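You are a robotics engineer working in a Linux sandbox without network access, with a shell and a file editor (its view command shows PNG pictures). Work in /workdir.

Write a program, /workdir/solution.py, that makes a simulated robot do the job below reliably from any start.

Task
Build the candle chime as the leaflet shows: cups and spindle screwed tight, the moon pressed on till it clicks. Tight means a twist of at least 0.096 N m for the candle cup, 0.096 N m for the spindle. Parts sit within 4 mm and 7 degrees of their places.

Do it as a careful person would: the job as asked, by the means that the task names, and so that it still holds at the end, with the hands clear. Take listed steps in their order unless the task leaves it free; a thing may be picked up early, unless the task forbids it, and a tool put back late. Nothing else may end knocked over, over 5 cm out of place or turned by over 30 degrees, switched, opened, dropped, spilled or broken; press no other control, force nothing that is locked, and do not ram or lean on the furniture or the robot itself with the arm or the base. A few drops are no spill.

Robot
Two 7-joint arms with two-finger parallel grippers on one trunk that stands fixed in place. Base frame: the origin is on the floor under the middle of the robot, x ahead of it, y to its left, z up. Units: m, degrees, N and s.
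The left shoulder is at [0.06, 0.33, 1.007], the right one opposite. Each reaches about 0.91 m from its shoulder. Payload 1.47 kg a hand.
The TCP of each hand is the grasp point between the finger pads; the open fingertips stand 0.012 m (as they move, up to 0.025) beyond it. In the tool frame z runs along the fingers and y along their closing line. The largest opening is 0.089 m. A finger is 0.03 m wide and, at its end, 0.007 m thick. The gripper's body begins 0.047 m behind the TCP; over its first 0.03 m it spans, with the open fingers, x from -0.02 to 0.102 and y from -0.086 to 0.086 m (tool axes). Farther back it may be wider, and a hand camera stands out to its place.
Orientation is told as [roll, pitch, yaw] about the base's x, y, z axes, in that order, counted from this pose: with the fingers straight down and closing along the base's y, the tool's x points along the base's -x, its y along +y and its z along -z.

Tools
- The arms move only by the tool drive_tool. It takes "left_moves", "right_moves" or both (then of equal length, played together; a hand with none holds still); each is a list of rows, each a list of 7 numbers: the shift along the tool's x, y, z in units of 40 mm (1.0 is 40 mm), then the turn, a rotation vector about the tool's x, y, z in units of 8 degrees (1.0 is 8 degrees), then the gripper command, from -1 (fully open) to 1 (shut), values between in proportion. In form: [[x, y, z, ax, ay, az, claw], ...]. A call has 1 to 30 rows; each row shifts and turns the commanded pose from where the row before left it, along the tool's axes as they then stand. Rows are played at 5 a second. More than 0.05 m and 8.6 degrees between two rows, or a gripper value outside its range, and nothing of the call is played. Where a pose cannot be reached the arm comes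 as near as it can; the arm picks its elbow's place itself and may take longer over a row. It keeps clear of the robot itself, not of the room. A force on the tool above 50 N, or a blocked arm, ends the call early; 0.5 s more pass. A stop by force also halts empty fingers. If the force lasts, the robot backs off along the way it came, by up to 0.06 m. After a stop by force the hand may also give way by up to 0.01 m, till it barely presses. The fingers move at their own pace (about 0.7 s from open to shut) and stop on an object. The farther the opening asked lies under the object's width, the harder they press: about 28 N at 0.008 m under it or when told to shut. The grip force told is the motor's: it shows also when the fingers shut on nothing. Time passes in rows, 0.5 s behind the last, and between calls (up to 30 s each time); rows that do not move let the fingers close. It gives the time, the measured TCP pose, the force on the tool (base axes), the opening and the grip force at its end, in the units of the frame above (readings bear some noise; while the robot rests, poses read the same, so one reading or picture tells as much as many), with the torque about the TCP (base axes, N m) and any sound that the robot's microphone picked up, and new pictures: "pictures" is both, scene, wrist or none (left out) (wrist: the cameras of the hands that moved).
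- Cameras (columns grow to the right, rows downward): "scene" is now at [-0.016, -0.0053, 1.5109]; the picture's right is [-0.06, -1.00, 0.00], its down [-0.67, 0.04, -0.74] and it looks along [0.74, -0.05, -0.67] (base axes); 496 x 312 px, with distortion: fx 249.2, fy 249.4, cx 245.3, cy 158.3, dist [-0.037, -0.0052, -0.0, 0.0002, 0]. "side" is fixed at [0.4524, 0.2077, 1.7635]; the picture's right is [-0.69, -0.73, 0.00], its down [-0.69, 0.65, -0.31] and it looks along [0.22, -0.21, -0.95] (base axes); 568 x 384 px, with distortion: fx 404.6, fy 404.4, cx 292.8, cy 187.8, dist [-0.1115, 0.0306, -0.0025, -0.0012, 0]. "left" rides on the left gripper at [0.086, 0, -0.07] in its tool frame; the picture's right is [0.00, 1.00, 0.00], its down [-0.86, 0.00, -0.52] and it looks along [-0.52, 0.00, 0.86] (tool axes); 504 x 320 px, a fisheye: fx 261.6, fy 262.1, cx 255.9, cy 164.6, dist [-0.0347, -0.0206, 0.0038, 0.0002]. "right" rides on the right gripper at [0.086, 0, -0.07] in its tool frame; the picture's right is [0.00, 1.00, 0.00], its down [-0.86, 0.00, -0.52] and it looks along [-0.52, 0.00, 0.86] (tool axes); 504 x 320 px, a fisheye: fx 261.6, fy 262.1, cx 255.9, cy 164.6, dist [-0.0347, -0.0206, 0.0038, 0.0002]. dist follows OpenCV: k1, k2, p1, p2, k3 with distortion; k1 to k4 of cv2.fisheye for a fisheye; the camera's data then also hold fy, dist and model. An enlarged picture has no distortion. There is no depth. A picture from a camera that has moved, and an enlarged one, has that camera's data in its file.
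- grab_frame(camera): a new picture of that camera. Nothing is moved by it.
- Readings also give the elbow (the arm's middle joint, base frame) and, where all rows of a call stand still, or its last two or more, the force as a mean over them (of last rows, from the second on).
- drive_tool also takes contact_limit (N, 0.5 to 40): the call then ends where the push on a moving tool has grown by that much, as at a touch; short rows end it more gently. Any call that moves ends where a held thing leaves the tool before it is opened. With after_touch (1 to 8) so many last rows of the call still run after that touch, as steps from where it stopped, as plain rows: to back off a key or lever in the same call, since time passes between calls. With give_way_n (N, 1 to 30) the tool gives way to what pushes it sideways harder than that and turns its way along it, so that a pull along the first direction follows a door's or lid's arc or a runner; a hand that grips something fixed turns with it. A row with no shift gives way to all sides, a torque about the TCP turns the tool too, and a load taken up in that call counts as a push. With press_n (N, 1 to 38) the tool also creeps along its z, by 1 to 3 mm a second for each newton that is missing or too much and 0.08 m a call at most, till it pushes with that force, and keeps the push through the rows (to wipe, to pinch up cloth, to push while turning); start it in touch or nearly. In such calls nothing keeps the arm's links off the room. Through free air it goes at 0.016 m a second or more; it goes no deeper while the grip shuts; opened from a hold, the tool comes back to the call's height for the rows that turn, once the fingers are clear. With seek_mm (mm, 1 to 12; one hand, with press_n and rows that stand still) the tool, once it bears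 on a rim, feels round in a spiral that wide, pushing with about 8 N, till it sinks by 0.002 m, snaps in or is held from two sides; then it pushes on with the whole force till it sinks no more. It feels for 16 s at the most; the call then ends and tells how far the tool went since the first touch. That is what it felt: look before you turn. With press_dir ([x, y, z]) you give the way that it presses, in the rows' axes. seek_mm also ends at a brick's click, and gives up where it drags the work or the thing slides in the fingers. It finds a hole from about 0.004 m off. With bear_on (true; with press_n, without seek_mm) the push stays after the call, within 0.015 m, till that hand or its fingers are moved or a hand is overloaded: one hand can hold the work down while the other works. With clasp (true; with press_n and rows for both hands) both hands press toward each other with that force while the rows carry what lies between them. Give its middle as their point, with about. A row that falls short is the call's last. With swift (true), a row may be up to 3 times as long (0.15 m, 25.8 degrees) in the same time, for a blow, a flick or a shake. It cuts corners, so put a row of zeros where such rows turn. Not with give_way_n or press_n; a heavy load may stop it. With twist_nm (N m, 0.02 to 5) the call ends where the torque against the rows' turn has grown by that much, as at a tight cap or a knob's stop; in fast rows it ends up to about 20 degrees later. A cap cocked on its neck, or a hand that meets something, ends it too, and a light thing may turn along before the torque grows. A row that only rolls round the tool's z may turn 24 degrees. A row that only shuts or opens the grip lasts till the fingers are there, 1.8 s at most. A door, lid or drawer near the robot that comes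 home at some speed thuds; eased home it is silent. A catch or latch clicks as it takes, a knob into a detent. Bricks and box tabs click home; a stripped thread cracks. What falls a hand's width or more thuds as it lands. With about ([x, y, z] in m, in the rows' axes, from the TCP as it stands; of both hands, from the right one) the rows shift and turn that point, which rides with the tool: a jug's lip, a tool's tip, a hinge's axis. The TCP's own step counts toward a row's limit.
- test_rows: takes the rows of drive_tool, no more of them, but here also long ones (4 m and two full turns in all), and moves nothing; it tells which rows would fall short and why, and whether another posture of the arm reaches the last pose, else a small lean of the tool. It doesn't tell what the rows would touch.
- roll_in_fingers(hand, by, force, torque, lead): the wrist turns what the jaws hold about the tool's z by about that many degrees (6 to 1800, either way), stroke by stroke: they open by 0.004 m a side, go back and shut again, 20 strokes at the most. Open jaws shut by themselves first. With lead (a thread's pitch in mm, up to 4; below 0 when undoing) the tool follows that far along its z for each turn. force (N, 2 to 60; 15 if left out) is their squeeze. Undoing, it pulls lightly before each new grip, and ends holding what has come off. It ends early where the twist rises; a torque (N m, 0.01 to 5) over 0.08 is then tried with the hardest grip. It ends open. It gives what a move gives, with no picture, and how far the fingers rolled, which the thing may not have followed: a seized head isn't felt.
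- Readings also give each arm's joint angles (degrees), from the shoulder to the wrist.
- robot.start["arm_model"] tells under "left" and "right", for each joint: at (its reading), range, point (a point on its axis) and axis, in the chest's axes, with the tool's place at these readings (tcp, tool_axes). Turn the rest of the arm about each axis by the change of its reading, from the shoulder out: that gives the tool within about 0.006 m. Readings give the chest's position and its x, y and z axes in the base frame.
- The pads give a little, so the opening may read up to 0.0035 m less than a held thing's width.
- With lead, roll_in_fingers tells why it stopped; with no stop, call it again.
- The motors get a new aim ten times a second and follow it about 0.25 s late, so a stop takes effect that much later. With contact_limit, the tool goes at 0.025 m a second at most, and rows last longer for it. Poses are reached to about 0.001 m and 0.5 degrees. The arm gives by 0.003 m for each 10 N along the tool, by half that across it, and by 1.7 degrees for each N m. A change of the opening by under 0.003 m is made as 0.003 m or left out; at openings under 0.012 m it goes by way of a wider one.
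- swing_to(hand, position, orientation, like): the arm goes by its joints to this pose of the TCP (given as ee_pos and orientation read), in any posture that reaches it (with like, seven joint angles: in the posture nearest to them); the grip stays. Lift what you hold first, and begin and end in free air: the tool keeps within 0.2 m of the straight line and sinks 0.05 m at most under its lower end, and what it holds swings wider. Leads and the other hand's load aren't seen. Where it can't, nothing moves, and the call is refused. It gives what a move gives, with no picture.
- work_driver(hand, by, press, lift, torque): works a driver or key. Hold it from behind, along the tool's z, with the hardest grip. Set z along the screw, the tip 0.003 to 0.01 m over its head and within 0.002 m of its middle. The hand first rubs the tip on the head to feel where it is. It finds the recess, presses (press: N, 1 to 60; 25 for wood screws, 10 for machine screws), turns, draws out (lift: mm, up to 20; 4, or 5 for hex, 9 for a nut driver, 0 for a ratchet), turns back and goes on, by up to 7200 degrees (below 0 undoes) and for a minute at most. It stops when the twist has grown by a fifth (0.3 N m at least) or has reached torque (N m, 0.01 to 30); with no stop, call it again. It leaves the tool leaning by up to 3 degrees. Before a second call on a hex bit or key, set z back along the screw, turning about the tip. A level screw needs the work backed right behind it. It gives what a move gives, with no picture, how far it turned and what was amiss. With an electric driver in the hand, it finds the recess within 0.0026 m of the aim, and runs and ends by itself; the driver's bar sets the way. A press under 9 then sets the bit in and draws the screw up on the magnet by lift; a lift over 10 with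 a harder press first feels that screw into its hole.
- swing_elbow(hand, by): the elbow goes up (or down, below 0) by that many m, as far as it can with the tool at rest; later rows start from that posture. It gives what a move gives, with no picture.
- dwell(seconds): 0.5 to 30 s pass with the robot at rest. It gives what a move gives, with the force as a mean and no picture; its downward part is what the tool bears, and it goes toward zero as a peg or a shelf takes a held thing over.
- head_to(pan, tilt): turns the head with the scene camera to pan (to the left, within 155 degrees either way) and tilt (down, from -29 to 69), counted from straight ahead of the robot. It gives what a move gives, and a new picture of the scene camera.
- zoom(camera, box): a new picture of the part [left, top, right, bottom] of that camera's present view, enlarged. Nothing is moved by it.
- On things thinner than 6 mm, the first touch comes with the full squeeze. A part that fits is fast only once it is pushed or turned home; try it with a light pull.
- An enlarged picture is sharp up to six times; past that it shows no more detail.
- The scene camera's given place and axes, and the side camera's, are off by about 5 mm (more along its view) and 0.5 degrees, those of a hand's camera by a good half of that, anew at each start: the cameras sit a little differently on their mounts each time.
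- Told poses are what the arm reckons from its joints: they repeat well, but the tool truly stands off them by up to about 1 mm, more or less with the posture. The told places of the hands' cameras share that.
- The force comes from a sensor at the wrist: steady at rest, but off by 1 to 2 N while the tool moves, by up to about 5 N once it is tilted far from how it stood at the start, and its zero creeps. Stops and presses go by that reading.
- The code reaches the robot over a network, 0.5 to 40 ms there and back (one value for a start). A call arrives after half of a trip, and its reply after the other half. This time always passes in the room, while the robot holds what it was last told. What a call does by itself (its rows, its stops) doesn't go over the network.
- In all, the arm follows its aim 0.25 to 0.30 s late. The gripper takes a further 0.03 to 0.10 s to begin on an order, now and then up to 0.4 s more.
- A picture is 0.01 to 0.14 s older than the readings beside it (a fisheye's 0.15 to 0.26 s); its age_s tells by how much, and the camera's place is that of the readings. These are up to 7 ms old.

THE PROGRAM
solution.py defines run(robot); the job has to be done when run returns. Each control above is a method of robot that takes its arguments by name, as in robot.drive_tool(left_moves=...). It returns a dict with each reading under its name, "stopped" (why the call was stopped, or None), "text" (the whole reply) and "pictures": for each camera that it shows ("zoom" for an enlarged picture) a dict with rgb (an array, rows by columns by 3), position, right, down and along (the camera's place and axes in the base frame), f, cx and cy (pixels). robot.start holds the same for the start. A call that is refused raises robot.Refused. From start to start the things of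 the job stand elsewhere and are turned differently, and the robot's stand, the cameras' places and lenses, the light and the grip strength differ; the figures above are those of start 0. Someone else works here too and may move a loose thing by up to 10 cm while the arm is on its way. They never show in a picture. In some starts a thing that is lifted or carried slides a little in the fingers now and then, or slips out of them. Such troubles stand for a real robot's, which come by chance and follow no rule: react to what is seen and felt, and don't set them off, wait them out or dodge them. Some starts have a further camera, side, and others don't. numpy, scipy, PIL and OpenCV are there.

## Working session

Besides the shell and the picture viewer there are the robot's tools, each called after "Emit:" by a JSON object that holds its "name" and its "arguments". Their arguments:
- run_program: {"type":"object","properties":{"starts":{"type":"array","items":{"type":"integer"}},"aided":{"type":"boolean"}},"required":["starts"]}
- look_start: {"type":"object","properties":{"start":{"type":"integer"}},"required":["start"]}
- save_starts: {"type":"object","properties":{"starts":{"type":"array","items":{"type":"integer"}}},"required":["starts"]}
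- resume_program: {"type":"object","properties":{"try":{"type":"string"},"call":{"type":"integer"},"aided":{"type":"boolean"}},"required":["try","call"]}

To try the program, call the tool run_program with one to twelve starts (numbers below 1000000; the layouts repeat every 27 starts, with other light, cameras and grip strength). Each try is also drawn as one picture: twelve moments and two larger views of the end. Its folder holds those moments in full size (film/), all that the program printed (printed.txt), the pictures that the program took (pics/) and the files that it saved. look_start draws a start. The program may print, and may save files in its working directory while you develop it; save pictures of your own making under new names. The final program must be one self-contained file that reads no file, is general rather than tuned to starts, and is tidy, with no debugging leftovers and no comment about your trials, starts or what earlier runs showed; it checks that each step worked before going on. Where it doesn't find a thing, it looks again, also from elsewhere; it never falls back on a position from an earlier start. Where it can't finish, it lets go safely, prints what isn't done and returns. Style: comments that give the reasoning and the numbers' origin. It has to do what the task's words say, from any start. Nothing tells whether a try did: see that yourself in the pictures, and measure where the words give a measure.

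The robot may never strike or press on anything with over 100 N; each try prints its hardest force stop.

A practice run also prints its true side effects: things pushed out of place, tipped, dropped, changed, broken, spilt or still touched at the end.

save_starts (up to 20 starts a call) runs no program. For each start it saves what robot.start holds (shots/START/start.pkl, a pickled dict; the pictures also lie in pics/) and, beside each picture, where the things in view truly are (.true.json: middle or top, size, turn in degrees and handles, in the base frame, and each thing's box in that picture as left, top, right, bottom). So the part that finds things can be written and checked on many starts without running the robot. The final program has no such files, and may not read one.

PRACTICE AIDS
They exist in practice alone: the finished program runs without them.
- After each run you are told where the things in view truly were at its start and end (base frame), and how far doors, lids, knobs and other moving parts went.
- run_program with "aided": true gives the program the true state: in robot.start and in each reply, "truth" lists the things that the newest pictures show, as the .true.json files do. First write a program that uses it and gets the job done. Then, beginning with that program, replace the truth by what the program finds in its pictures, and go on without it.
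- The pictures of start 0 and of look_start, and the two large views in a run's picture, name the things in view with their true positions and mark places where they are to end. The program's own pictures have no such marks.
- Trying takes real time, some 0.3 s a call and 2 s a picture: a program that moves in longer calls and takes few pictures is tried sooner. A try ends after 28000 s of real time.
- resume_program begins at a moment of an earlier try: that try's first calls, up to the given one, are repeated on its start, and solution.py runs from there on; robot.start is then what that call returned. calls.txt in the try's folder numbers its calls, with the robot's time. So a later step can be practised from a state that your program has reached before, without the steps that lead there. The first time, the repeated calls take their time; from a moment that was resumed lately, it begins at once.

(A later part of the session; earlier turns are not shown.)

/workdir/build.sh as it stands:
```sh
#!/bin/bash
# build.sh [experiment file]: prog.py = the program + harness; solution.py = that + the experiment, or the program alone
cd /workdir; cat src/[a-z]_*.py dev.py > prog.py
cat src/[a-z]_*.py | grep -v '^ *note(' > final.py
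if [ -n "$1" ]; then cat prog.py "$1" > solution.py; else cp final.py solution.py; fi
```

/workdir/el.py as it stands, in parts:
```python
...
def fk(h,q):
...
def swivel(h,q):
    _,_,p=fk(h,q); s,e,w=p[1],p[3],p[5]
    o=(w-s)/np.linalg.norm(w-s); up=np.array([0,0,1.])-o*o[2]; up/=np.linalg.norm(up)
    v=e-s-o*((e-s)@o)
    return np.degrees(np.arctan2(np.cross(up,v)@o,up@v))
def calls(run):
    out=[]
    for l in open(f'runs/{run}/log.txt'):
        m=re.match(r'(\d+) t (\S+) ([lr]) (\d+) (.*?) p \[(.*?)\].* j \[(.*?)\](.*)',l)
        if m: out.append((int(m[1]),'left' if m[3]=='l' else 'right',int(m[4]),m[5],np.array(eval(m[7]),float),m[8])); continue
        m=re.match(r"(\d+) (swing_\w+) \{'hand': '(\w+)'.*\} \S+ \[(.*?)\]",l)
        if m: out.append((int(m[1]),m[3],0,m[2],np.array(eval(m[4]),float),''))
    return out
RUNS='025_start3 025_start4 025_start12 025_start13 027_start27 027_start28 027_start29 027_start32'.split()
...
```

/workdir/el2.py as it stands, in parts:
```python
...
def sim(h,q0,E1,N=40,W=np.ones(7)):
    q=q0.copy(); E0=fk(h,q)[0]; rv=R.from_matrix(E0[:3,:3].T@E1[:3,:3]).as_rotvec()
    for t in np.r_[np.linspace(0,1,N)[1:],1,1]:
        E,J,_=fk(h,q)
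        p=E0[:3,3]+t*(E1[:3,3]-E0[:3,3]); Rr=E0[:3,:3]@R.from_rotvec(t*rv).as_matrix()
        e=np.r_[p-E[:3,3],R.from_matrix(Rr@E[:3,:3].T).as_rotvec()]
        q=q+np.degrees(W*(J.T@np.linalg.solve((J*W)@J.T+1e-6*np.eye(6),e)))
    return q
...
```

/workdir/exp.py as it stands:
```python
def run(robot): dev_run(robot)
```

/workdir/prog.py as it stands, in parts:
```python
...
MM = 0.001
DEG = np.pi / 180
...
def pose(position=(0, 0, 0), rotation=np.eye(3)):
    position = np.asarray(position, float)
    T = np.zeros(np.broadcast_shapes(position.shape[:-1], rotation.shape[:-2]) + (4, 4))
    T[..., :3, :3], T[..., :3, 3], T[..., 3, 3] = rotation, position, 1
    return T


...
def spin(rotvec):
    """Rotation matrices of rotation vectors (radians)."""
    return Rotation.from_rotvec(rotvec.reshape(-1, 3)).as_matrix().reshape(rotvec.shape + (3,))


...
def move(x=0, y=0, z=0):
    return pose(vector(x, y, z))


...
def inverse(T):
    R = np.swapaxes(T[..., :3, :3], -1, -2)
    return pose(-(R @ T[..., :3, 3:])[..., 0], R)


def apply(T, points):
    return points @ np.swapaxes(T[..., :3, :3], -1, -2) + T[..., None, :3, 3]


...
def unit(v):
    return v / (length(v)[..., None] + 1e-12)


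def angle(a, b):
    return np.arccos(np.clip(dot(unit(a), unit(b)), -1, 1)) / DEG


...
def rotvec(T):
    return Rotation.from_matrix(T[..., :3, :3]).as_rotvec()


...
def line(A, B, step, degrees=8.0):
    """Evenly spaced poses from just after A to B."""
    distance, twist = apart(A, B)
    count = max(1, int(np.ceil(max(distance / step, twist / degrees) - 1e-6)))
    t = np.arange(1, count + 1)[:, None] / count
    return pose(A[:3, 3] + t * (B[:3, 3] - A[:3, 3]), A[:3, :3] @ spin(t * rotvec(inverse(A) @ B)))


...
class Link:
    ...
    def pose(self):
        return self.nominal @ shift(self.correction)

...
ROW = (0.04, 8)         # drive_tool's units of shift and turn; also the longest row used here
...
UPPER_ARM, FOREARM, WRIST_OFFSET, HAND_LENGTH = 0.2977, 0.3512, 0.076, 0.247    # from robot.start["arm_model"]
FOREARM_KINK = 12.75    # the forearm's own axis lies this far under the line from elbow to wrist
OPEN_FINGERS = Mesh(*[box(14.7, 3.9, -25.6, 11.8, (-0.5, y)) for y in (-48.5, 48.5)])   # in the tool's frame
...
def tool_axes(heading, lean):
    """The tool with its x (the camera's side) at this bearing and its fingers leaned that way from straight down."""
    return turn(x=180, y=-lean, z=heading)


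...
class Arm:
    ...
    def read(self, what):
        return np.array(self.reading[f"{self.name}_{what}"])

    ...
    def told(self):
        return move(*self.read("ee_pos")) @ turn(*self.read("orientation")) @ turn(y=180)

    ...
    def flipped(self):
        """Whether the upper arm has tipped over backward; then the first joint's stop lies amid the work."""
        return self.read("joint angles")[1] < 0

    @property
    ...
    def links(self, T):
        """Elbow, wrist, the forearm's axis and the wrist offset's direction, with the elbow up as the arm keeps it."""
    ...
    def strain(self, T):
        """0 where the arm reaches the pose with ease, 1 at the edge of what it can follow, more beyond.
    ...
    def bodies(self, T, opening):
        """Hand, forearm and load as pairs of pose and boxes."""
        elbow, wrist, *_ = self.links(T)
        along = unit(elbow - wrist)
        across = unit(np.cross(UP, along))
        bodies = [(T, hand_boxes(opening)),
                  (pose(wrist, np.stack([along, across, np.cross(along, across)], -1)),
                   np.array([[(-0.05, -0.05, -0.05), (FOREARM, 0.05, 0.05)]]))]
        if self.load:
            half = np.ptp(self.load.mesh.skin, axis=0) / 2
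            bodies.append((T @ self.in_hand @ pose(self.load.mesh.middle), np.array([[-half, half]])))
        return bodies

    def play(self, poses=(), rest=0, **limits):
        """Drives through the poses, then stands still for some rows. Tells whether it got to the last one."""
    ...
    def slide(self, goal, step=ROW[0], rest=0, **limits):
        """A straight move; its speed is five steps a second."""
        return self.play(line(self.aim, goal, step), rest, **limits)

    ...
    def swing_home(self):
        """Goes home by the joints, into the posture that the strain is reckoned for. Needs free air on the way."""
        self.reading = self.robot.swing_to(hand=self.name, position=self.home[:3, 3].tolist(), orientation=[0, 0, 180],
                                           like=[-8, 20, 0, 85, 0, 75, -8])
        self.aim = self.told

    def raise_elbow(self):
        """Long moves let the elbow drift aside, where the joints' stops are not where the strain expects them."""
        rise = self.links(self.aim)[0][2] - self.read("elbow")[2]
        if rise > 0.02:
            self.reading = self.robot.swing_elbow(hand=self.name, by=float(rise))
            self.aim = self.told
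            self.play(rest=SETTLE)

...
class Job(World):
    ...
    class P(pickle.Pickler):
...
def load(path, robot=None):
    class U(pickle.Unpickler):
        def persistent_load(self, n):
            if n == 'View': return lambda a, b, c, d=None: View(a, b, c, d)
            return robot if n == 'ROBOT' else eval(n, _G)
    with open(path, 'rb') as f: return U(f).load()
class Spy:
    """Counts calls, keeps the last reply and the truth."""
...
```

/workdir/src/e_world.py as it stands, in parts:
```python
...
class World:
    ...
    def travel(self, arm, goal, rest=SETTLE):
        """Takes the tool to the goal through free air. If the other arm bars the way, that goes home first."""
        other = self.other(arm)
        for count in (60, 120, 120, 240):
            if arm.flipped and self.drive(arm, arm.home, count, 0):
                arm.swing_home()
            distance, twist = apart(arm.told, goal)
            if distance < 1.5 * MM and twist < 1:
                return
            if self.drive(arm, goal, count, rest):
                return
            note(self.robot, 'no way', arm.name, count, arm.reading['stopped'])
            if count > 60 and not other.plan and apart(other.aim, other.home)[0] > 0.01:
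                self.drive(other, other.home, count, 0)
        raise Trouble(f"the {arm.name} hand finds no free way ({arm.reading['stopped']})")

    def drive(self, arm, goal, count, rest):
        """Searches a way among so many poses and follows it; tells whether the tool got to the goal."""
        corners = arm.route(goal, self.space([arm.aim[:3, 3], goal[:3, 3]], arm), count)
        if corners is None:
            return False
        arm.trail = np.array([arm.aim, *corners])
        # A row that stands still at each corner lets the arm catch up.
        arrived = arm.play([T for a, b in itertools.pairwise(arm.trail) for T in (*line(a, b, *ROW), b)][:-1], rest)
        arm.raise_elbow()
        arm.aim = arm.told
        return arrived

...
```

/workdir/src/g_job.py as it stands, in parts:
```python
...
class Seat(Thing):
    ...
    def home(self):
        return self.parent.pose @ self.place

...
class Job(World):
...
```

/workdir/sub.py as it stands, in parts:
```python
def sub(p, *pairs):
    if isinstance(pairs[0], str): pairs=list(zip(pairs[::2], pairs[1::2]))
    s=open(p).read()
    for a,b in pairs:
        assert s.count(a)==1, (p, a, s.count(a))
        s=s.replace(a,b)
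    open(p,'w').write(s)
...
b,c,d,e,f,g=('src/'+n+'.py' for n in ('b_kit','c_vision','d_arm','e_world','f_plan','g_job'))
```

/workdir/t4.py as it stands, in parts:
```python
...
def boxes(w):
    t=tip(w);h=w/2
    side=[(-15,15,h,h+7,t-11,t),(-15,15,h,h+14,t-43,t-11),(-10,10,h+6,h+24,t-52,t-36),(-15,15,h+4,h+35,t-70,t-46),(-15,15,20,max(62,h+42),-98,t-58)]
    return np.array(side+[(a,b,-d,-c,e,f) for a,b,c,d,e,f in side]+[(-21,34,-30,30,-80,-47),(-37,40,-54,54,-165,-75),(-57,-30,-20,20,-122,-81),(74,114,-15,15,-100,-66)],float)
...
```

```bash
cd /workdir; ./build.sh exp.py; cat > el3.py <<'E'
from el import *
import prog as P
class Rb: start=pickle.load(open('shots/0/start.pkl','rb'))
A={h:P.Arm(Rb,h) for h in ('left','right')}
rows_=[]
for run in RUNS:
    for n,h,rows,opt,q,txt in calls(run):
        E,_,p=fk(h,q); e,w,ax,_=A[h].links(E)
        rows_.append((run,n,h,rows,opt,q,np.linalg.norm(e-p[3]),np.linalg.norm(w-p[5]),swivel(h,q),e[2]-p[3][2],float(P.angle(ax,E[:3,2])),w[2]-p[5][2],txt))
rs=[r for r in rows_ if r[1]>4]
print('all  elbow',np.percentile([r[6] for r in rs],[50,75,90,99]),'wrist',np.percentile([r[7] for r in rs],[50,75,90,99]))
print('after swing')
for r in rs:
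    if r[4]=='swing_elbow': print(r[0],r[1],r[5].astype(int),'e %.3f w %.3f sw %.0f drop %.3f bend %.0f wdrop %.3f'%r[6:12])
print('worst wrists')
for r in sorted(rs,key=lambda r:-r[7])[:25]: print(r[0],r[1],r[3],r[4][:10],r[5].astype(int),'e %.3f w %.3f sw %.0f drop %.3f bend %.0f wdrop %.3f'%r[6:12])
E
python3 el3.py | head -120
```

```text
all  elbow [0.03 0.05 0.07 0.14] wrist [0.01 0.01 0.02 0.04]
after swing
025_start3 14 [   2   33   33   76   -6   77 -104] e 0.051 w 0.013 sw -19 drop 0.008 bend 78 wdrop 0.003
025_start3 115 [ -3  24  30 114   6  44 -92] e 0.052 w 0.015 sw 12 drop 0.005 bend 47 wdrop 0.004
025_start3 123 [   2   34   14  120  127   46 -148] e 0.034 w 0.005 sw -8 drop 0.003 bend 51 wdrop -0.002
025_start3 231 [-42  26  32 116  -6  48 -55] e 0.061 w 0.017 sw -13 drop 0.007 bend 49 wdrop 0.003
025_start3 300 [  2  52  44  72 -40  54  14] e 0.089 w 0.027 sw -34 drop 0.027 bend 47 wdrop -0.000
025_start3 323 [ 37  55 -24  74   4  22  31] e 0.059 w 0.029 sw -19 drop 0.009 bend 26 wdrop 0.011
025_start3 331 [ -4  36  25  96  44  41 -29] e 0.050 w 0.010 sw -14 drop 0.005 bend 50 wdrop 0.007
025_start3 357 [ 42  30 -29 113 -39  36 106] e 0.058 w 0.013 sw -14 drop 0.006 bend 45 wdrop 0.008
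025_start3 461 [  -2   55   21   72   59   52 -113] e 0.040 w 0.005 sw -17 drop 0.005 bend 61 wdrop 0.004
025_start3 586 [ 80  40 -23 104 -76  35 128] e 0.053 w 0.004 sw 15 drop 0.006 bend 46 wdrop 0.003
025_start3 812 [  63   28  -27   98 -114   45  139] e 0.044 w 0.005 sw 13 drop 0.005 bend 53 wdrop -0.003
025_start4 22 [   3   34   25   70   -3   80 -100] e 0.037 w 0.010 sw 15 drop 0.004 bend 81 wdrop 0.002
025_start4 49 [  38   43   21  108 -106   76  146] e 0.054 w 0.003 sw -14 drop 0.006 bend 65 wdrop 0.002
025_start4 255 [ 23  50  18  73 -16  48   2] e 0.038 w 0.012 sw -14 drop 0.005 bend 47 wdrop 0.000
025_start4 338 [ -6  55  27  77  54  30 -46] e 0.056 w 0.011 sw 22 drop 0.009 bend 42 wdrop 0.008
025_start4 369 [ 57  21 -43 128 -62  30  67] e 0.064 w 0.009 sw -14 drop 0.007 bend 41 wdrop 0.006
025_start4 500 [ 48  39 -15 103 -54  78 139] e 0.035 w 0.005 sw 9 drop 0.002 bend 84 wdrop 0.003
025_start4 510 [  -1   55   20   72   63   55 -115] e 0.038 w 0.004 sw -16 drop 0.004 bend 64 wdrop 0.004
025_start4 714 [ 34  28 -27  99 -25  59 104] e 0.046 w 0.010 sw -13 drop 0.004 bend 64 wdrop 0.006
025_start12 14 [   6   36   28   66   -7   88 -100] e 0.040 w 0.011 sw -17 drop 0.006 bend 88 wdrop 0.002
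025_start12 24 [  8  38  27  68  -6  78 -97] e 0.041 w 0.011 sw 17 drop 0.006 bend 78 wdrop 0.002
025_start12 327 [  2  58  24  72  72  27 -59] e 0.046 w 0.006 sw -20 drop 0.007 bend 38 wdrop 0.005
025_start12 332 [ 36  55 -20  74  -5  20  35] e 0.049 w 0.025 sw 16 drop 0.005 bend 24 wdrop 0.011
025_start12 467 [ -10   57   24   73   61   59 -119] e 0.047 w 0.005 sw -20 drop 0.007 bend 70 wdrop 0.004
025_start12 487 [ 44  39 -15 120 -88  69 157] e 0.040 w 0.001 sw 10 drop 0.003 bend 77 wdrop 0.000
025_start13 14 [ 13  36  28  73  -8  54 -98] e 0.045 w 0.014 sw -17 drop 0.006 bend 54 wdrop 0.003
025_start13 129 [ -8  49  24  70  -3  60 -75] e 0.046 w 0.013 sw 18 drop 0.007 bend 61 wdrop 0.004
025_start13 300 [ 57  28 -33 106 -17  36  72] e 0.061 w 0.018 sw 15 drop 0.007 bend 42 wdrop 0.009
025_start13 331 [ 52  60 -42  82 -72  13 125] e 0.096 w 0.006 sw -36 drop 0.028 bend 35 wdrop 0.004
025_start13 370 [-22  29  37 100  28  37 -79] e 0.065 w 0.016 sw 17 drop 0.008 bend 46 wdrop 0.011
025_start13 481 [   0   57   38   88   79   32 -136] e 0.093 w 0.001 sw 31 drop 0.025 bend 53 wdrop 0.001
025_start13 510 [  69   54  -13   88 -100   56  147] e 0.032 w 0.001 sw 11 drop 0.003 bend 63 wdrop -0.001
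025_start13 632 [ 54  52 -24  74 -22  55  99] e 0.049 w 0.013 sw 19 drop 0.007 bend 61 wdrop 0.007
025_start13 665 [  -3   47   21   74   73   67 -117] e 0.037 w 0.002 sw -15 drop 0.004 bend 76 wdrop 0.002
025_start13 810 [ 25  37 -26 106 -61  31  96] e 0.058 w 0.009 sw -15 drop 0.007 bend 42 wdrop 0.006
025_start13 862 [ 42  29 -25 104  27  49 100] e 0.048 w 0.013 sw 12 drop 0.006 bend 46 wdrop -0.002
025_start13 908 [  62   39  -21   81 -105   46  129] e 0.037 w 0.003 sw 13 drop 0.005 bend 54 wdrop -0.002
027_start27 22 [   0   27   22   83   -1   76 -105] e 0.032 w 0.008 sw 11 drop 0.003 bend 77 wdrop 0.001
027_start27 366 [ 34  47 -23  80 -19  70 119] e 0.048 w 0.011 sw -17 drop 0.006 bend 75 wdrop 0.006
027_start27 674 [   0   54   19   74   65   53 -116] e 0.037 w 0.004 sw -15 drop 0.004 bend 62 wdrop 0.003
027_start27 694 [ 21  74  18  69 -60 -39  21] e 0.133 w 0.151 sw 18 drop 0.105 bend 39 wdrop 0.132
027_start27 703 [ -10   61   18   66   65   72 -122] e 0.032 w 0.003 sw 16 drop 0.004 bend 80 wdrop 0.003
027_start27 715 [ 54  53 -22  88 -68  74 135] e 0.053 w 0.004 sw -18 drop 0.007 bend 85 wdrop 0.003
027_start27 743 [ 56  36 -22 109 -72  53 136] e 0.049 w 0.004 sw -13 drop 0.005 bend 63 wdrop 0.002
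027_start27 752 [  -9   52   18   76   62   59 -118] e 0.036 w 0.004 sw 14 drop 0.004 bend 67 wdrop 0.003
027_start27 905 [  9  47 -14  74  34  56 -82] e 0.028 w 0.007 sw -10 drop 0.003 bend 53 wdrop -0.002
027_start27 1072 [ 66  38 -19 102 -94  31  50] e 0.041 w 0.001 sw -12 drop 0.004 bend 40 wdrop 0.001
027_start27 1112 [ 57  29 -34  75  -7  61  51] e 0.047 w 0.013 sw -18 drop 0.006 bend 64 wdrop 0.005
027_start27 1129 [  84   39  -58   96 -110   29  149] e 0.114 w 0.016 sw 33 drop 0.034 bend 51 wdrop -0.010
027_start27 1155 [ 125  -18 -123   90  -14   80    3] e 0.058 w 0.014 sw -18 drop 0.008 bend 79 wdrop 0.001
027_start28 14 [ 12  36  25  69   4  62 -98] e 0.037 w 0.011 sw -15 drop 0.004 bend 64 wdrop 0.004
027_start28 24 [  0  35  28  68  -4  84 -98] e 0.040 w 0.011 sw 17 drop 0.005 bend 85 wdrop 0.002
027_start28 144 [ -1  49  24  72  -3  50 -54] e 0.048 w 0.015 sw 18 drop 0.007 bend 52 wdrop 0.004
027_start28 334 [ 33  54 -19  74  -6  23  36] e 0.045 w 0.021 sw -15 drop 0.005 bend 27 wdrop 0.009
027_start28 363 [ 40  36 -27 102 -29  48 110] e 0.059 w 0.013 sw -16 drop 0.007 bend 56 wdrop 0.007
027_start28 488 [ 49  56 -23  78 -38  92 133] e 0.051 w 0.009 sw 19 drop 0.007 bend 101 wdrop 0.006
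027_start28 498 [  -3   56   21   74   68   55 -120] e 0.042 w 0.004 sw -17 drop 0.006 bend 65 wdrop 0.003
027_start28 520 [ 68  46 -17 104 -80  62 144] e 0.045 w 0.002 sw -12 drop 0.005 bend 71 wdrop 0.001
027_start28 721 [ 33  30 -26  96 -22  62 106] e 0.046 w 0.010 sw -13 drop 0.005 bend 67 wdrop 0.005
027_start28 924 [ -12   44   26   80   54   49 -104] e 0.049 w 0.007 sw 18 drop 0.006 bend 59 wdrop 0.006
027_start28 1019 [  65   28  -29   98 -114   45  139] e 0.047 w 0.005 sw 14 drop 0.006 bend 54 wdrop -0.004
027_start29 22 [ 10  35  25  72  -5  77 -96] e 0.039 w 0.010 sw 15 drop 0.005 bend 77 wdrop 0.002
027_start29 44 [ -4  46  20  74   0  62 -90] e 0.039 w 0.011 sw -14 drop 0.005 bend 63 wdrop 0.003
027_start29 228 [ 13  43  18  75 -14  64 112] e 0.034 w 0.009 sw -12 drop 0.004 bend 63 wdrop 0.000
027_start29 340 [  1  55  23  74  62  32 -24] e 0.045 w 0.007 sw -19 drop 0.006 bend 43 wdrop 0.006
027_start29 368 [ 51  25 -28 125 -78  31 138] e 0.050 w 0.004 sw -11 drop 0.005 bend 41 wdrop 0.002
027_start29 471 [  -5   55   18   73   62   59 -117] e 0.035 w 0.004 sw -15 drop 0.004 bend 67 wdrop 0.003
027_start29 493 [ 42  60 -19  82 -60  80 136] e 0.047 w 0.005 sw 17 drop 0.006 bend 90 wdrop 0.003
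027_start29 703 [ 29  32 -26  90  -6  54  75] e 0.047 w 0.013 sw -14 drop 0.005 bend 57 wdrop 0.004
027_start29 791 [  68   54  -16   84 -116   30  154] e 0.039 w 0.005 sw 13 drop 0.006 bend 38 wdrop -0.003
027_start32 117 [-10  32  21  99  -3  45 -50] e 0.043 w 0.013 sw 11 drop 0.004 bend 46 wdrop 0.002
027_start32 125 [-1 43 23 94 38 31  2] e 0.053 w 0.014 sw -15 drop 0.006 bend 40 wdrop 0.009
027_start32 249 [-25  32  21  98   1  52 -89] e 0.042 w 0.012 sw -11 drop 0.004 bend 53 wdrop 0.003
027_start32 333 [  -6   58   23   74   51   28 -100] e 0.048 w 0.011 sw 19 drop 0.006 bend 38 wdrop 0.009
027_start32 339 [ 34  54 -20  75  -4  21  36] e 0.049 w 0.024 sw -16 drop 0.005 bend 25 wdrop 0.010
027_start32 364 [ 46  26 -26 124 -80  37 122] e 0.048 w 0.003 sw -11 drop 0.004 bend 46 wdrop 0.002
027_start32 477 [  -1   56   21   71   56   52 -110] e 0.040 w 0.006 sw -17 drop 0.005 bend 61 wdrop 0.005
027_start32 510 [ -13   58   22   72   66   68 -123] e 0.043 w 0.004 sw 19 drop 0.006 bend 78 wdrop 0.003
027_start32 756 [ -11   39   27   83   39   37 -108] e 0.050 w 0.012 sw 17 drop 0.006 bend 46 wdrop 0.009
worst wrists
027_start27 697 1  [ 22  77  19  65 -60 -39  21] e 0.136 w 0.151 sw 19 drop 0.112 bend 40 wdrop 0.133
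027_start27 694 0 swing_elbo [ 21  74  18  69 -60 -39  21] e 0.133 w 0.151 sw 18 drop 0.105 bend 39 wdrop 0.132
027_start27 695 3  [ 21  74  18  69 -60 -39  21] e 0.133 w 0.151 sw 18 drop 0.105 bend 39 wdrop 0.132
027_start27 700 6  [  9  94  67  66 -49 -12 -33] e 0.183 w 0.124 sw 73 drop 0.138 bend 33 wdrop 0.121
027_start27 699 1  [ 10 100  72  63 -52 -10 -38] e 0.187 w 0.122 sw 80 drop 0.147 bend 34 wdrop 0.119
027_start27 698 12 {'contact_ [ 10 100  72  63 -52 -10 -37] e 0.187 w 0.122 sw 80 drop 0.147 bend 34 wdrop 0.119
025_start13 330 18  [ 71  86 -65  85  50   5  35] e 0.226 w 0.111 sw -69 drop 0.140 bend 35 wdrop 0.096
025_start13 480 27  [-24  98  77  92 -40  13 -62] e 0.278 w 0.093 sw 87 drop 0.201 bend 53 wdrop 0.086
025_start13 809 8  [ 59  65 -64 109  25  18  38] e 0.228 w 0.080 sw -55 drop 0.108 bend 42 wdrop 0.060
027_start27 693 21  [ -4  94  78  90   1 -18 -91] e 0.239 w 0.074 sw 85 drop 0.172 bend 40 wdrop 0.062
027_start32 332 13  [-28  75  58  77 -20  20 -59] e 0.156 w 0.064 sw 56 drop 0.073 bend 38 wdrop 0.049
025_start4 713 18  [ 69  66 -82  98  36  63  66] e 0.237 w 0.060 sw -66 drop 0.128 bend 64 wdrop 0.033
025_start4 337 23  [-27  73  61  80 -12  20  -8] e 0.162 w 0.059 sw 57 drop 0.078 bend 42 wdrop 0.049
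027_start28 720 18  [ 67  67 -83  95  37  67  68] e 0.234 w 0.058 sw -68 drop 0.128 bend 66 wdrop 0.032
025_start3 322 16  [ 52  66 -49  71  46  29   8] e 0.125 w 0.058 sw -44 drop 0.047 bend 25 wdrop 0.016
027_start27 1128 21  [ 95  81 -93 106 -12 -11  92] e 0.285 w 0.057 sw 84 drop 0.195 bend 51 wdrop 0.052
025_start13 369 28  [-46  50  69 100 -19  35 -49] e 0.176 w 0.055 sw 47 drop 0.068 bend 46 wdrop 0.034
027_start27 702 22  [-36 101  93  68 -28  58 -82] e 0.202 w 0.054 sw 99 drop 0.155 bend 81 wdrop 0.051
027_start28 333 18  [ 50  63 -46  72  38  28  11] e 0.115 w 0.053 sw -40 drop 0.040 bend 27 wdrop 0.017
027_start27 672 30  [-28  80  72  78  -8  35 -82] e 0.180 w 0.049 sw -70 drop 0.104 bend 61 wdrop 0.044
027_start27 673 3  [-28  80  72  78  -8  35 -82] e 0.180 w 0.049 sw -70 drop 0.104 bend 61 wdrop 0.044
025_start13 299 17  [ 80  43 -61 106  19  37  48] e 0.152 w 0.048 sw 37 drop 0.047 bend 42 wdrop 0.022
027_start29 361 2 {'contact_ [ 63  33 -42 106   3  15  33] e 0.094 w 0.048 sw 22 drop 0.016 bend 23 wdrop 0.023
027_start29 362 4 {'contact_ [ 63  33 -42 106   3  15  33] e 0.094 w 0.048 sw 22 drop 0.016 bend 23 wdrop 0.023
027_start27 713 30  [ 88  71 -70 104  -6  38  96] e 0.227 w 0.047 sw -63 drop 0.119 bend 71 wdrop 0.039
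```

```bash
cd /workdir; cat > exp_el.py <<'E'
def run(robot):
    robot = Spy(robot)
    job = Job(robot); arm = job.arms[1]
    arm.slide(move(z=max(0, arm.home[2, 3] - arm.aim[2, 3])) @ arm.aim); arm.swing_home()
    def show(t): print(t, np.round(arm.read('joint angles')).tolist(), 'elbow', arm.read('elbow'), 'model', arm.links(arm.told)[0].round(3), 'tcp', arm.told[:3, 3].round(4), arm.reading['t'], arm.reading['text'].split('\n')[0][:200] if 'swing' in t else '')
    for by, goal in ((0.3, move(.68, -.2, 1.0) @ tool_axes(120, 0)), (0.05, move(.68, -.2, 1.0) @ tool_axes(-100, 10)), (0.1, move(.75, -.1, 1.0) @ tool_axes(20, 40)), (0.1, move(.7, -.3, 1.0) @ tool_axes(-20, 35)), (0.1, move(.7, -.3, 1.0) @ tool_axes(-50, 35))):
        arm.slide(goal); show('moved')
        for _ in range(2):
            arm.reading = robot.swing_elbow(hand='right', by=by); arm.aim = arm.told; show('swing')
    print(arm.reading['text'])
E
./build.sh exp_el.py
```

```text
(no output)
```

Emit:
{"name": "run_program", "arguments": {"starts": [0], "aided": true}}

```text
start 0: the program ran to its end; ended at 21 s after 17 calls; force stops 0; side effects: none; picture: runs/028_start0/film.png
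truly, at the start (base frame, m): chime candle middle [0.587, 0.29, 0.798], turned -90.0 degrees; chime candle middle [0.637, 0.29, 0.798], turned -90.0 degrees; chime candle middle [0.687, 0.29, 0.798], turned -90.0 degrees; chime candle middle [0.737, 0.29, 0.798], turned -90.0 degrees; chime column middle [0.667, 0.22, 0.819], turned -90.0 degrees; bell bar middle [0.837, -0.04, 0.776], turned -90.0 degrees; dome bell middle [0.742, 0.109, 0.757], turned -17.0 degrees; dome bell middle [0.513, -0.139, 0.748], turned 46.0 degrees; star carrier middle [0.782, -0.255, 0.769], turned -90.0 degrees; star striker middle [0.582, -0.375, 0.8], turned -105.0 degrees; star striker middle [0.642, -0.375, 0.8], turned -85.0 degrees; star striker middle [0.702, -0.375, 0.8], turned -65.0 degrees; vane wheel middle [0.792, 0.2, 0.771], turned -90.0 degrees; candle cup middle [0.6, 0.361, 0.755], turned 58.0 degrees; candle cup middle [0.526, 0.143, 0.755], turned -19.0 degrees; candle cup middle [0.748, -0.374, 0.764], turned 23.0 degrees
truly, at the end (base frame, m): chime candle middle [0.587, 0.29, 0.798], turned -90.0 degrees; chime candle middle [0.637, 0.29, 0.798], turned -90.0 degrees; chime candle middle [0.687, 0.29, 0.798], turned -90.0 degrees; chime candle middle [0.737, 0.29, 0.798], turned -90.0 degrees; chime column middle [0.667, 0.22, 0.819], turned -90.0 degrees; bell bar middle [0.837, -0.04, 0.776], turned -90.0 degrees; dome bell middle [0.742, 0.109, 0.757], turned -17.0 degrees; dome bell middle [0.513, -0.139, 0.748], turned 46.0 degrees; star carrier middle [0.782, -0.255, 0.769], turned -90.0 degrees; star striker middle [0.582, -0.375, 0.8], turned -105.0 degrees; star striker middle [0.642, -0.375, 0.8], turned -85.0 degrees; star striker middle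 [0.702, -0.375, 0.8], turned -65.0 degrees; vane wheel middle [0.792, 0.2, 0.771], turned -90.0 degrees; candle cup middle [0.6, 0.361, 0.755], turned 58.0 degrees; candle cup middle [0.526, 0.143, 0.755], turned -19.0 degrees; candle cup middle [0.748, -0.374, 0.764], turned 23.0 degrees
8 -0.2   1.  ] 9.6 t: 9.6
moved [-12.0, 71.0, 104.0, 45.0, -88.0, 120.0, -175.0] elbow [ 0.34 -0.34  1.12] model [ 0.29 -0.27  1.19] tcp [ 0.68 -0.2   1.  ] 12.7 
swing [-12.0, 71.0, 103.0, 45.0, -88.0, 120.0, -175.0] elbow [ 0.34 -0.34  1.12] model [ 0.29 -0.27  1.19] tcp [ 0.68 -0.2   1.  ] 13.5 t: 13.5
swing [-12.0, 71.0, 103.0, 45.0, -88.0, 120.0, -175.0] elbow [ 0.34 -0.34  1.12] model [ 0.29 -0.27  1.19] tcp [ 0.68 -0.2   1.  ] 14.3 t: 14.3
moved [-12.0, 71.0, 103.0, 46.0, -88.0, 120.0, -176.0] elbow [ 0.34 -0.34  1.11] model [ 0.29 -0.27  1.19] tcp [ 0.68 -0.2   1.  ] 15.0 
swing [-12.0, 71.0, 103.0, 46.0, -88.0, 120.0, -176.0] elbow [ 0.34 -0.34  1.11] model [ 0.29 -0.27  1.19] tcp [ 0.68 -0.2   1.  ] 15.9 t: 15.9
swing [-12.0, 71.0, 103.0, 46.0, -88.0, 120.0, -176.0] elbow [ 0.34 -0.34  1.11] model [ 0.29 -0.27  1.19] tcp [ 0.68 -0.2   1.  ] 16.8 t: 16.8
moved [-12.0, 71.0, 103.0, 46.0, -88.0, 120.0, -176.0] elbow [ 0.34 -0.34  1.11] model [ 0.29 -0.27  1.19] tcp [ 0.68 -0.2   1.  ] 17.5 
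swing [-13.0, 71.0, 103.0, 46.0, -88.0, 120.0, -176.0] elbow [ 0.34 -0.34  1.12] model [ 0.29 -0.27  1.19] tcp [ 0.68 -0.2   1.  ] 18.3 t: 18.3
swing [-13.0, 71.0, 103.0, 46.0, -88.0, 120.0, -176.0] elbow [ 0.34 -0.34  1.12] model [ 0.29 -0.27  1.19] tcp [ 0.68 -0.2   1.  ] 19.1 t: 19.1
moved [-14.0, 71.0, 103.0, 47.0, -87.0, 120.0, -176.0] elbow [ 0.34 -0.34  1.11] model [ 0.29 -0.27  1.19] tcp [ 0.68 -0.2   1.  ] 19.8 
swing [-14.0, 71.0, 103.0, 47.0, -87.0, 120.0, -176.0] elbow [ 0.34 -0.34  1.11] model [ 0.29 -0.28  1.19] tcp [ 0.68 -0.2   1.  ] 20.6 t: 20.6
swing [-14.0, 71.0, 103.0, 47.0, -87.0, 120.0, -176.0] elbow [ 0.34 -0.34  1.11] model [ 0.29 -0.28  1.19] tcp [ 0.68 -0.2   1.  ] 21.5 t: 21.5
t: 21.5
left_ee_pos: [0.3976, 0.2373, 1.0611]
left_orientation: [0.0, -0.1, 0.1]
left_force: [-0.3, -0.1, 0.4]
left_torque: [0.02, -0.05, 0.0]
left_width: 0.0887
left_gripper_force: 0.1
left_joint angles: [35.9, -26.4, -16.2, 125.6, -7.3, 79.9, -157.4]
left_elbow: [0.0002, 0.392, 1.292]
right_ee_pos: [0.6781, -0.2019, 0.999]
right_orientation: [-3.4, 6.8, 30.9]
right_force: [0.2, 0.0, -0.1]
right_torque: [-0.01, 0.03, 0.0]
right_width: 0.0887
right_gripper_force: 0.0
right_joint angles: [-13.6, 70.9, 103.3, 47.1, -87.4, 119.6, -175.6]
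right_elbow: [0.337, -0.344, 1.1149]
right hand out of reach, approached as far as the arm can: row 1
chest position: [0.0, 0.0002, 1.0072]
chest axes: [[1.0, 0.0, 0.0], [0.0, 1.0, 0.0], [0.0, 0.0, 1.0]]
head pan, tilt: [-3.5, 42.1]
```

```bash
cd /workdir; head -8 runs/028_start0/printed.txt; python3 - <<'E'
s=open('exp_el.py').read()
a=s.index("    for by, goal in"); b=s.index("        arm.slide(goal)")
s=s[:a]+"    for by, goal in ((0.3, move(.68, -.2, .9) @ tool_axes(100, 0)), (0.05, move(.68, -.2, .9) @ tool_axes(0, 10)), (0.1, move(.75, -.1, .9) @ tool_axes(40, 30)), (0.1, move(.7, -.3, .9) @ tool_axes(-20, 35)), (0.1, move(.7, -.3, .9) @ tool_axes(-50, 35))):\n"+s[b:]
s=s.replace("    print(arm.reading['text'])\n","").replace("arm.reading['text'].split('\\n')[0][:200] if 'swing' in t else ''","arm.reading['text'].split('\\n')[17:-3]")
open('exp_el.py','w').write(s)
E
./build.sh exp_el.py
```

```text
moved [5.0, 34.0, 11.0, 64.0, -6.0, 82.0, -106.0] elbow [ 0.27 -0.3   1.22] model [ 0.26 -0.29  1.22] tcp [ 0.68 -0.2   1.  ] 8.0 
swing [5.0, 34.0, 11.0, 64.0, -6.0, 82.0, -105.0] elbow [ 0.27 -0.3   1.22] model [ 0.26 -0.29  1.22] tcp [ 0.68 -0.2   1.  ] 8.8 t: 8.8
swing [5.0, 34.0, 11.0, 64.0, -6.0, 82.0, -105.0] elbow [ 0.27 -0.3   1.22] model [ 0.26 -0.29  1.22] tcp [ 0.68 -0.2   1.  ] 9.6 t: 9.6
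moved [-12.0, 71.0, 104.0, 45.0, -88.0, 120.0, -175.0] elbow [ 0.34 -0.34  1.12] model [ 0.29 -0.27  1.19] tcp [ 0.68 -0.2   1.  ] 12.7 
swing [-12.0, 71.0, 103.0, 45.0, -88.0, 120.0, -175.0] elbow [ 0.34 -0.34  1.12] model [ 0.29 -0.27  1.19] tcp [ 0.68 -0.2   1.  ] 13.5 t: 13.5
swing [-12.0, 71.0, 103.0, 45.0, -88.0, 120.0, -175.0] elbow [ 0.34 -0.34  1.12] model [ 0.29 -0.27  1.19] tcp [ 0.68 -0.2   1.  ] 14.3 t: 14.3
moved [-12.0, 71.0, 103.0, 46.0, -88.0, 120.0, -176.0] elbow [ 0.34 -0.34  1.11] model [ 0.29 -0.27  1.19] tcp [ 0.68 -0.2   1.  ] 15.0 
swing [-12.0, 71.0, 103.0, 46.0, -88.0, 120.0, -176.0] elbow [ 0.34 -0.34  1.11] model [ 0.29 -0.27  1.19] tcp [ 0.68 -0.2   1.  ] 15.9 t: 15.9
```

Emit:
{"name": "run_program", "arguments": {"starts": [0], "aided": true}}

```text
start 0: the program ran to its end; ended at 25 s after 17 calls; force stops 0; side effects: none; picture: runs/029_start0/film.png
truly, at the start (base frame, m): chime candle middle [0.587, 0.29, 0.798], turned -90.0 degrees; chime candle middle [0.637, 0.29, 0.798], turned -90.0 degrees; chime candle middle [0.687, 0.29, 0.798], turned -90.0 degrees; chime candle middle [0.737, 0.29, 0.798], turned -90.0 degrees; chime column middle [0.667, 0.22, 0.819], turned -90.0 degrees; bell bar middle [0.837, -0.04, 0.776], turned -90.0 degrees; dome bell middle [0.742, 0.109, 0.757], turned -17.0 degrees; dome bell middle [0.513, -0.139, 0.748], turned 46.0 degrees; star carrier middle [0.782, -0.255, 0.769], turned -90.0 degrees; star striker middle [0.582, -0.375, 0.8], turned -105.0 degrees; star striker middle [0.642, -0.375, 0.8], turned -85.0 degrees; star striker middle [0.702, -0.375, 0.8], turned -65.0 degrees; vane wheel middle [0.792, 0.2, 0.771], turned -90.0 degrees; candle cup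 middle [0.6, 0.361, 0.755], turned 58.0 degrees; candle cup middle [0.526, 0.143, 0.755], turned -19.0 degrees; candle cup middle [0.748, -0.374, 0.764], turned 23.0 degrees
truly, at the end (base frame, m): chime candle middle [0.587, 0.29, 0.798], turned -90.0 degrees; chime candle middle [0.637, 0.29, 0.798], turned -90.0 degrees; chime candle middle [0.687, 0.29, 0.798], turned -90.0 degrees; chime candle middle [0.737, 0.29, 0.798], turned -90.0 degrees; chime column middle [0.667, 0.22, 0.819], turned -90.0 degrees; bell bar middle [0.837, -0.04, 0.776], turned -90.0 degrees; dome bell middle [0.742, 0.109, 0.757], turned -17.0 degrees; dome bell middle [0.513, -0.139, 0.748], turned 46.0 degrees; star carrier middle [0.782, -0.255, 0.769], turned -90.0 degrees; star striker middle [0.582, -0.375, 0.8], turned -105.0 degrees; star striker middle [0.642, -0.375, 0.8], turned -85.0 degrees; star striker middle [0.702, -0.375, 0.8], turned -65.0 degrees; vane wheel middle [0.792, 0.2, 0.771], turned -90.0 degrees; candle cup middle [0.6, 0.361, 0.755], turned 58.0 degrees; candle cup middle [0.526, 0.143, 0.755], turned -19.0 degrees; candle cup middle [0.748, -0.374, 0.764], turned 23.0 degrees
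[ 0.27 -0.29  1.22] tcp [ 0.68 -0.2   0.9 ] 9.1 ['right hand out of reach, approached as far as the arm can: row 1']
moved [19.0, 28.0, -8.0, 93.0, 2.0, 49.0, 12.0] elbow [ 0.24 -0.28  1.24] model [ 0.24 -0.29  1.24] tcp [ 0.68 -0.2   0.9 ] 12.2 ["right joints allow a turn about the tool's z of: [190.0, -200.0]"]
swing [19.0, 28.0, -8.0, 93.0, 2.0, 49.0, 11.0] elbow [ 0.24 -0.28  1.24] model [ 0.24 -0.29  1.24] tcp [ 0.68 -0.2   0.9 ] 13.1 ['right hand out of reach, approached as far as the arm can: row 1']
swing [19.0, 28.0, -8.0, 93.0, 2.0, 49.0, 11.0] elbow [ 0.24 -0.28  1.24] model [ 0.24 -0.29  1.24] tcp [ 0.68 -0.2   0.9 ] 13.9 ['right hand out of reach, approached as far as the arm can: row 1']
moved [7.0, 38.0, 12.0, 86.0, 10.0, 29.0, -33.0] elbow [ 0.28 -0.29  1.21] model [ 0.27 -0.27  1.21] tcp [ 0.75 -0.1   0.9 ] 15.6 ["right joints allow a turn about the tool's z of: [230.0, -180.0]"]
swing [7.0, 38.0, 12.0, 86.0, 10.0, 29.0, -33.0] elbow [ 0.28 -0.29  1.21] model [ 0.27 -0.27  1.21] tcp [ 0.75 -0.1   0.9 ] 16.4 ['right hand out of reach, approached as far as the arm can: row 1']
swing [7.0, 38.0, 12.0, 86.0, 10.0, 29.0, -33.0] elbow [ 0.28 -0.29  1.21] model [ 0.27 -0.27  1.21] tcp [ 0.75 -0.1   0.9 ] 17.2 ['right hand out of reach, approached as far as the arm can: row 1']
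moved [43.0, 27.0, -40.0, 116.0, -0.0, 12.0, 30.0] elbow [ 0.21 -0.24  1.25] model [ 0.21 -0.32  1.26] tcp [ 0.7 -0.3  0.9] 19.4 ["right joints allow a turn about the tool's z of: [190.0, -240.0]"]
swing [34.0, 24.0, -32.0, 115.0, -15.0, 12.0, 42.0] elbow [ 0.21 -0.26  1.26] model [ 0.22 -0.32  1.26] tcp [ 0.7 -0.3  0.9] 20.4 ['right hand out of reach, approached as far as the arm can: row 1']
swing [10.0, 21.0, -8.0, 113.0, -39.0, 17.0, 58.0] elbow [ 0.21 -0.31  1.26] model [ 0.22 -0.32  1.26] tcp [ 0.7 -0.3  0.9] 21.6 ['right hand out of reach, approached as far as the arm can: row 1']
moved [23.0, 27.0, -15.0, 101.0, -37.0, 41.0, 87.0] elbow [ 0.23 -0.27  1.24] model [ 0.24 -0.3   1.25] tcp [ 0.7 -0.3  0.9] 22.9 ["right joints allow a turn about the tool's z of: [140.0, -270.0]"]
swing [23.0, 27.0, -15.0, 101.0, -38.0, 41.0, 86.0] elbow [ 0.23 -0.27  1.25] model [ 0.23 -0.3   1.25] tcp [ 0.7 -0.3  0.9] 23.7 ['right hand out of reach, approached as far as the arm can: row 1']
swing [23.0, 27.0, -15.0, 101.0, -38.0, 41.0, 86.0] elbow [ 0.23 -0.27  1.25] model [ 0.23 -0.3   1.25] tcp [ 0.7 -0.3  0.9] 24.5 ['right hand out of reach, approached as far as the arm can: row 1']
```

```bash
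cd /workdir; cat > el4.py <<'E'
from el2 import *
import prog as P
class Rb: start=pickle.load(open('shots/0/start.pkl','rb'))
A={h:P.Arm(Rb,h) for h in ('left','right')}
def swing(h,q):
    E=fk(h,q)[0]
    for _ in range(80):
        s=swivel(h,q)
        if abs(s)<18: break
        n=np.linalg.svd(fk(h,q)[1])[2][-1]
        if abs(swivel(h,q+n))>abs(s): n=-n
        q=sim(h,q+4*n,E,2)
    return q
segs=[]
for run in RUNS:
    last={}
    for n,h,rows,opt,q,txt in calls(run):
        if h in last and rows>8 and not opt and abs(swivel(h,q))>35 and last[h][5]>0:
            L=P.line(fk(h,last[h])[0],fk(h,q)[0],.04,8)
            if A[h].strain(L).max()<1.05: segs.append((h,last[h],L))
        last[h]=q
print(len(segs))
for chunk in (1,2,3,4,6,30):
    res=[]
    for h,q,L in segs:
        w=[];sw=0
        for i,T in enumerate(L):
            q=sim(h,q,T,3); p=fk(h,q)[2]; e,wr,*_=A[h].links(T)
            w.append((np.linalg.norm(wr-p[5]),wr[2]-p[5][2],e[2]-p[3][2],-q[5]))
            if (i+1)%chunk==0 and e[2]-p[3][2]>.015: q=swing(h,q); sw+=1
        res.append((*np.max(w,0),sw))
    print(chunk,'p90',np.percentile(res,90,0).round(3).tolist(),'max',np.max(res,0).round(3).tolist())
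E
time python3 el4.py
```

```text
26
1 p90 [0.04, 0.019, 0.041, -20.527, 4.5] max [0.042, 0.027, 0.053, -16.956, 6.0]
2 p90 [0.04, 0.024, 0.041, -18.844, 4.0] max [0.042, 0.03, 0.06, -16.956, 5.0]
3 p90 [0.04, 0.024, 0.053, -17.804, 4.0] max [0.046, 0.033, 0.065, -14.806, 5.0]
4 p90 [0.04, 0.024, 0.051, -17.862, 2.5] max [0.057, 0.035, 0.068, -14.33, 3.0]
6 p90 [0.047, 0.03, 0.054, -17.804, 2.0] max [0.051, 0.038, 0.086, 0.441, 3.0]
30 p90 [0.062, 0.044, 0.126, -15.018, 0.0] max [0.079, 0.068, 0.196, 18.006, 0.0]
real	0m6.326s
user	0m6.473s
sys	0m0.036s
```

```bash
cd /workdir; rm -rf src_v7; cp -r src src_v7; cat sub.py; python3 - <<'E'
from sub import *
sub(d, '''        """Whether the upper arm has tipped over backward; then the first joint's stop lies amid the work."""
        return self.read("joint angles")[1] < 0
''', '''        """Whether the upper arm or the wrist is bent backward; then the links are not where they are reckoned to be."""
        return self.read("joint angles")[[1, 5]].min() < 0
''')
sub(d, '''    def raise_elbow(self):
        """Long moves let the elbow drift aside, where the joints' stops are not where the strain expects them."""
        rise = self.links(self.aim)[0][2] - self.read("elbow")[2]
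        if rise > 0.02:
''', '''    def leg(self, poses):
        """Through how many of the poses the arm gets before its elbow sags; at least two, so that it gets on.

        The arm follows its rows by the smallest steps of its joints, and that lets the elbow drift aside and down.
        """
        model, chest = self.robot.start["arm_model"][self.name], self.robot.start["chest position"]
        points, axes = np.add(model["point"], chest), np.array(model["axis"])
        tool = pose(np.add(model["tcp"], chest), np.transpose(model["tool_axes"]))
        changes = (self.read("joint angles") - model["at"]) * DEG
        for count, goal in enumerate(poses):
            for j, change in enumerate(changes):
                T = pose(points[j], spin(unit(axes[j]) * change)) @ pose(-points[j])
                points[j:], axes[j:], tool = apply(T, points[j:]), axes[j:] @ T[:3, :3].T, T @ tool
            if count >= 2 and self.links(tool)[0][2] - points[3, 2] > SAG + 5 * MM:
                return count
            jacobian = np.c_[np.cross(axes, tool[:3, 3] - points), axes].T
            changes = np.linalg.pinv(jacobian) @ np.r_[goal[:3, 3] - tool[:3, 3], rotvec(goal @ inverse(tool))]
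        return len(poses)

    def raise_elbow(self):
        """Brings a sagging elbow back up, where strain and clearance expect it."""
        rise = self.links(self.aim)[0][2] - self.read("elbow")[2]
        if rise > SAG:
''')
sub(d, '''FOREARM_KINK = 12.75 ''', '''SAG = 15 * MM           # of the elbow under its highest place; swing_elbow itself leaves up to 10
FOREARM_KINK = 12.75 ''')
sub(d, '''np.array([[(-0.05, -0.05, -0.05), (FOREARM, 0.05, 0.05)]]))]''', '''np.array([[(-0.06, -0.06, -0.06), (FOREARM, 0.06, 0.06)]]))]''',
 '''        """Hand, forearm and load as pairs of pose and boxes."""''', '''        """Hand, forearm and load as pairs of pose and boxes. The forearm's radius is 45 mm, plus room for its sag."""''')
sub(e, '''        arrived = arm.play([T for a, b in itertools.pairwise(arm.trail) for T in (*line(a, b, *ROW), b)][:-1], rest)
        arm.raise_elbow()
        arm.aim = arm.told
''', '''        poses, arrived = [T for a, b in itertools.pairwise(arm.trail) for T in (*line(a, b, *ROW), b)][:-1], True
        while poses and arrived:
            count = arm.leg(poses)
            arrived, poses = arm.play(poses[:count], rest * (count == len(poses))), poses[count:]
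            arm.raise_elbow()
        arm.aim = arm.told
''', '''            if self.drive(arm, goal, count, rest):
                return
''', '''            if self.drive(arm, goal, count, rest) and not arm.flipped:
                return
''')
E
grep -n "SAG" src/*.py; awk 'length>120 && !/^ *note\(/ {print FILENAME": "FNR}' src/*.py; ./build.sh exp.py
cat > el5.py <<'E'
from el4_common import *
E
python3 - <<'E'
import re
s=open('/workdir/el4.py').read()
s=s[:s.index('for chunk in')]+'''
res=[]
for h,q,L in segs:
    w=[];sw=0;L=list(L); a=A[h]
    while L:
        a.reading={h+'_joint angles':q}
        n=a.leg(L)
        for T in L[:n]:
            q=sim(h,q,T,3); p=fk(h,q)[2]; e,wr,*_=a.links(T)
            w.append((np.linalg.norm(wr-p[5]),wr[2]-p[5][2],e[2]-p[3][2],-q[5]))
        L=L[n:]
        if e[2]-p[3][2]>.015: q=swing(h,q); sw+=1
        elif L: print('needless',e[2]-p[3][2])
    res.append((*np.max(w,0),sw))
print('p90',np.percentile(res,90,0).round(3).tolist(),'max',np.max(res,0).round(3).tolist())
'''
open('/workdir/el5.py','w').write(s)
E
python3 el5.py
```

```text
def sub(p, *pairs):
    if isinstance(pairs[0], str): pairs=list(zip(pairs[::2], pairs[1::2]))
    s=open(p).read()
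    for a,b in pairs:
        assert s.count(a)==1, (p, a, s.count(a))
        s=s.replace(a,b)
    open(p,'w').write(s)
def between(p, a, b, new):
    s=open(p).read(); i=s.index(a); j=s.index(b,i) if b else len(s)
    open(p,'w').write(s[:i]+new+s[j:])
b,c,d,e,f,g=('src/'+n+'.py' for n in ('b_kit','c_vision','d_arm','e_world','f_plan','g_job'))
src/d_arm.py:10:SAG = 15 * MM           # of the elbow under its highest place; swing_elbow itself leaves up to 10
src/d_arm.py:281:            if count >= 2 and self.links(tool)[0][2] - points[3, 2] > SAG + 5 * MM:
src/d_arm.py:290:        if rise > SAG:
26
p90 [0.04, 0.023, 0.041, -18.184, 3.0] max [0.048, 0.03, 0.06, -16.956, 4.0]
```

```bash
cd /workdir; python3 - <<'E'
from el import *
import glob
for run in RUNS+['024_start3','024_start4','024_start12','024_start13','023_start0','023_start1','023_start2','023_start5']:
    print(run,[(n,q[:3].astype(int).tolist()) for n,h,rows,opt,q,txt in calls(run) if n>4 and q[1]<2][:8])
E
```

```text
025_start3 [(35, [-28, 0, 22]), (297, [32, 1, -4]), (597, [50, -1, -20])]
025_start4 []
025_start12 [(37, [-4, 0, 5])]
025_start13 [(855, [10, 0, -7])]
027_start27 [(30, [-24, 1, 25]), (35, [-7, 1, 0]), (135, [-8, -5, 13]), (513, [15, 0, -14]), (1005, [34, 1, -21]), (1013, [34, 1, -21]), (1154, [111, -42, -89]), (1155, [125, -18, -123])]
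027_start28 [(37, [-9, 0, 5])]
027_start29 []
027_start32 []
024_start3 [(30, [-8, -2, 10]), (497, [-23, 0, 23]), (624, [114, -28, -104]), (625, [133, -15, -134]), (636, [159, -32, -119]), (637, [171, -25, -131]), (651, [148, -27, -137]), (652, [153, -39, -142])]
024_start4 [(555, [25, -1, -24]), (962, [33, 0, -34]), (1030, [35, 1, -45])]
024_start12 [(35, [-10, 0, 9]), (190, [-17, 1, 13])]
024_start13 [(888, [-16, 1, 23])]
023_start0 [(28, [-3, -1, 6]), (69, [-26, 1, 18])]
023_start1 [(28, [-2, -1, 5]), (378, [-25, 1, 18]), (412, [-26, 0, 25])]
023_start2 [(28, [-9, -1, 7]), (33, [-14, 1, 13]), (116, [-15, 0, 14]), (133, [-11, 1, 15])]
023_start5 [(28, [2, -1, 2])]
```

```bash
cd /workdir; python3 - <<'E'
from sub import *
sub(d, '''        return self.read("joint angles")[[1, 5]].min() < 0
''', '''        upper_arm, wrist = self.read("joint angles")[[1, 5]]
        return upper_arm < -10 or wrist < 0
''')
E
./build.sh exp.py; python3 -c "import solution"
```

```text
(no output)
```

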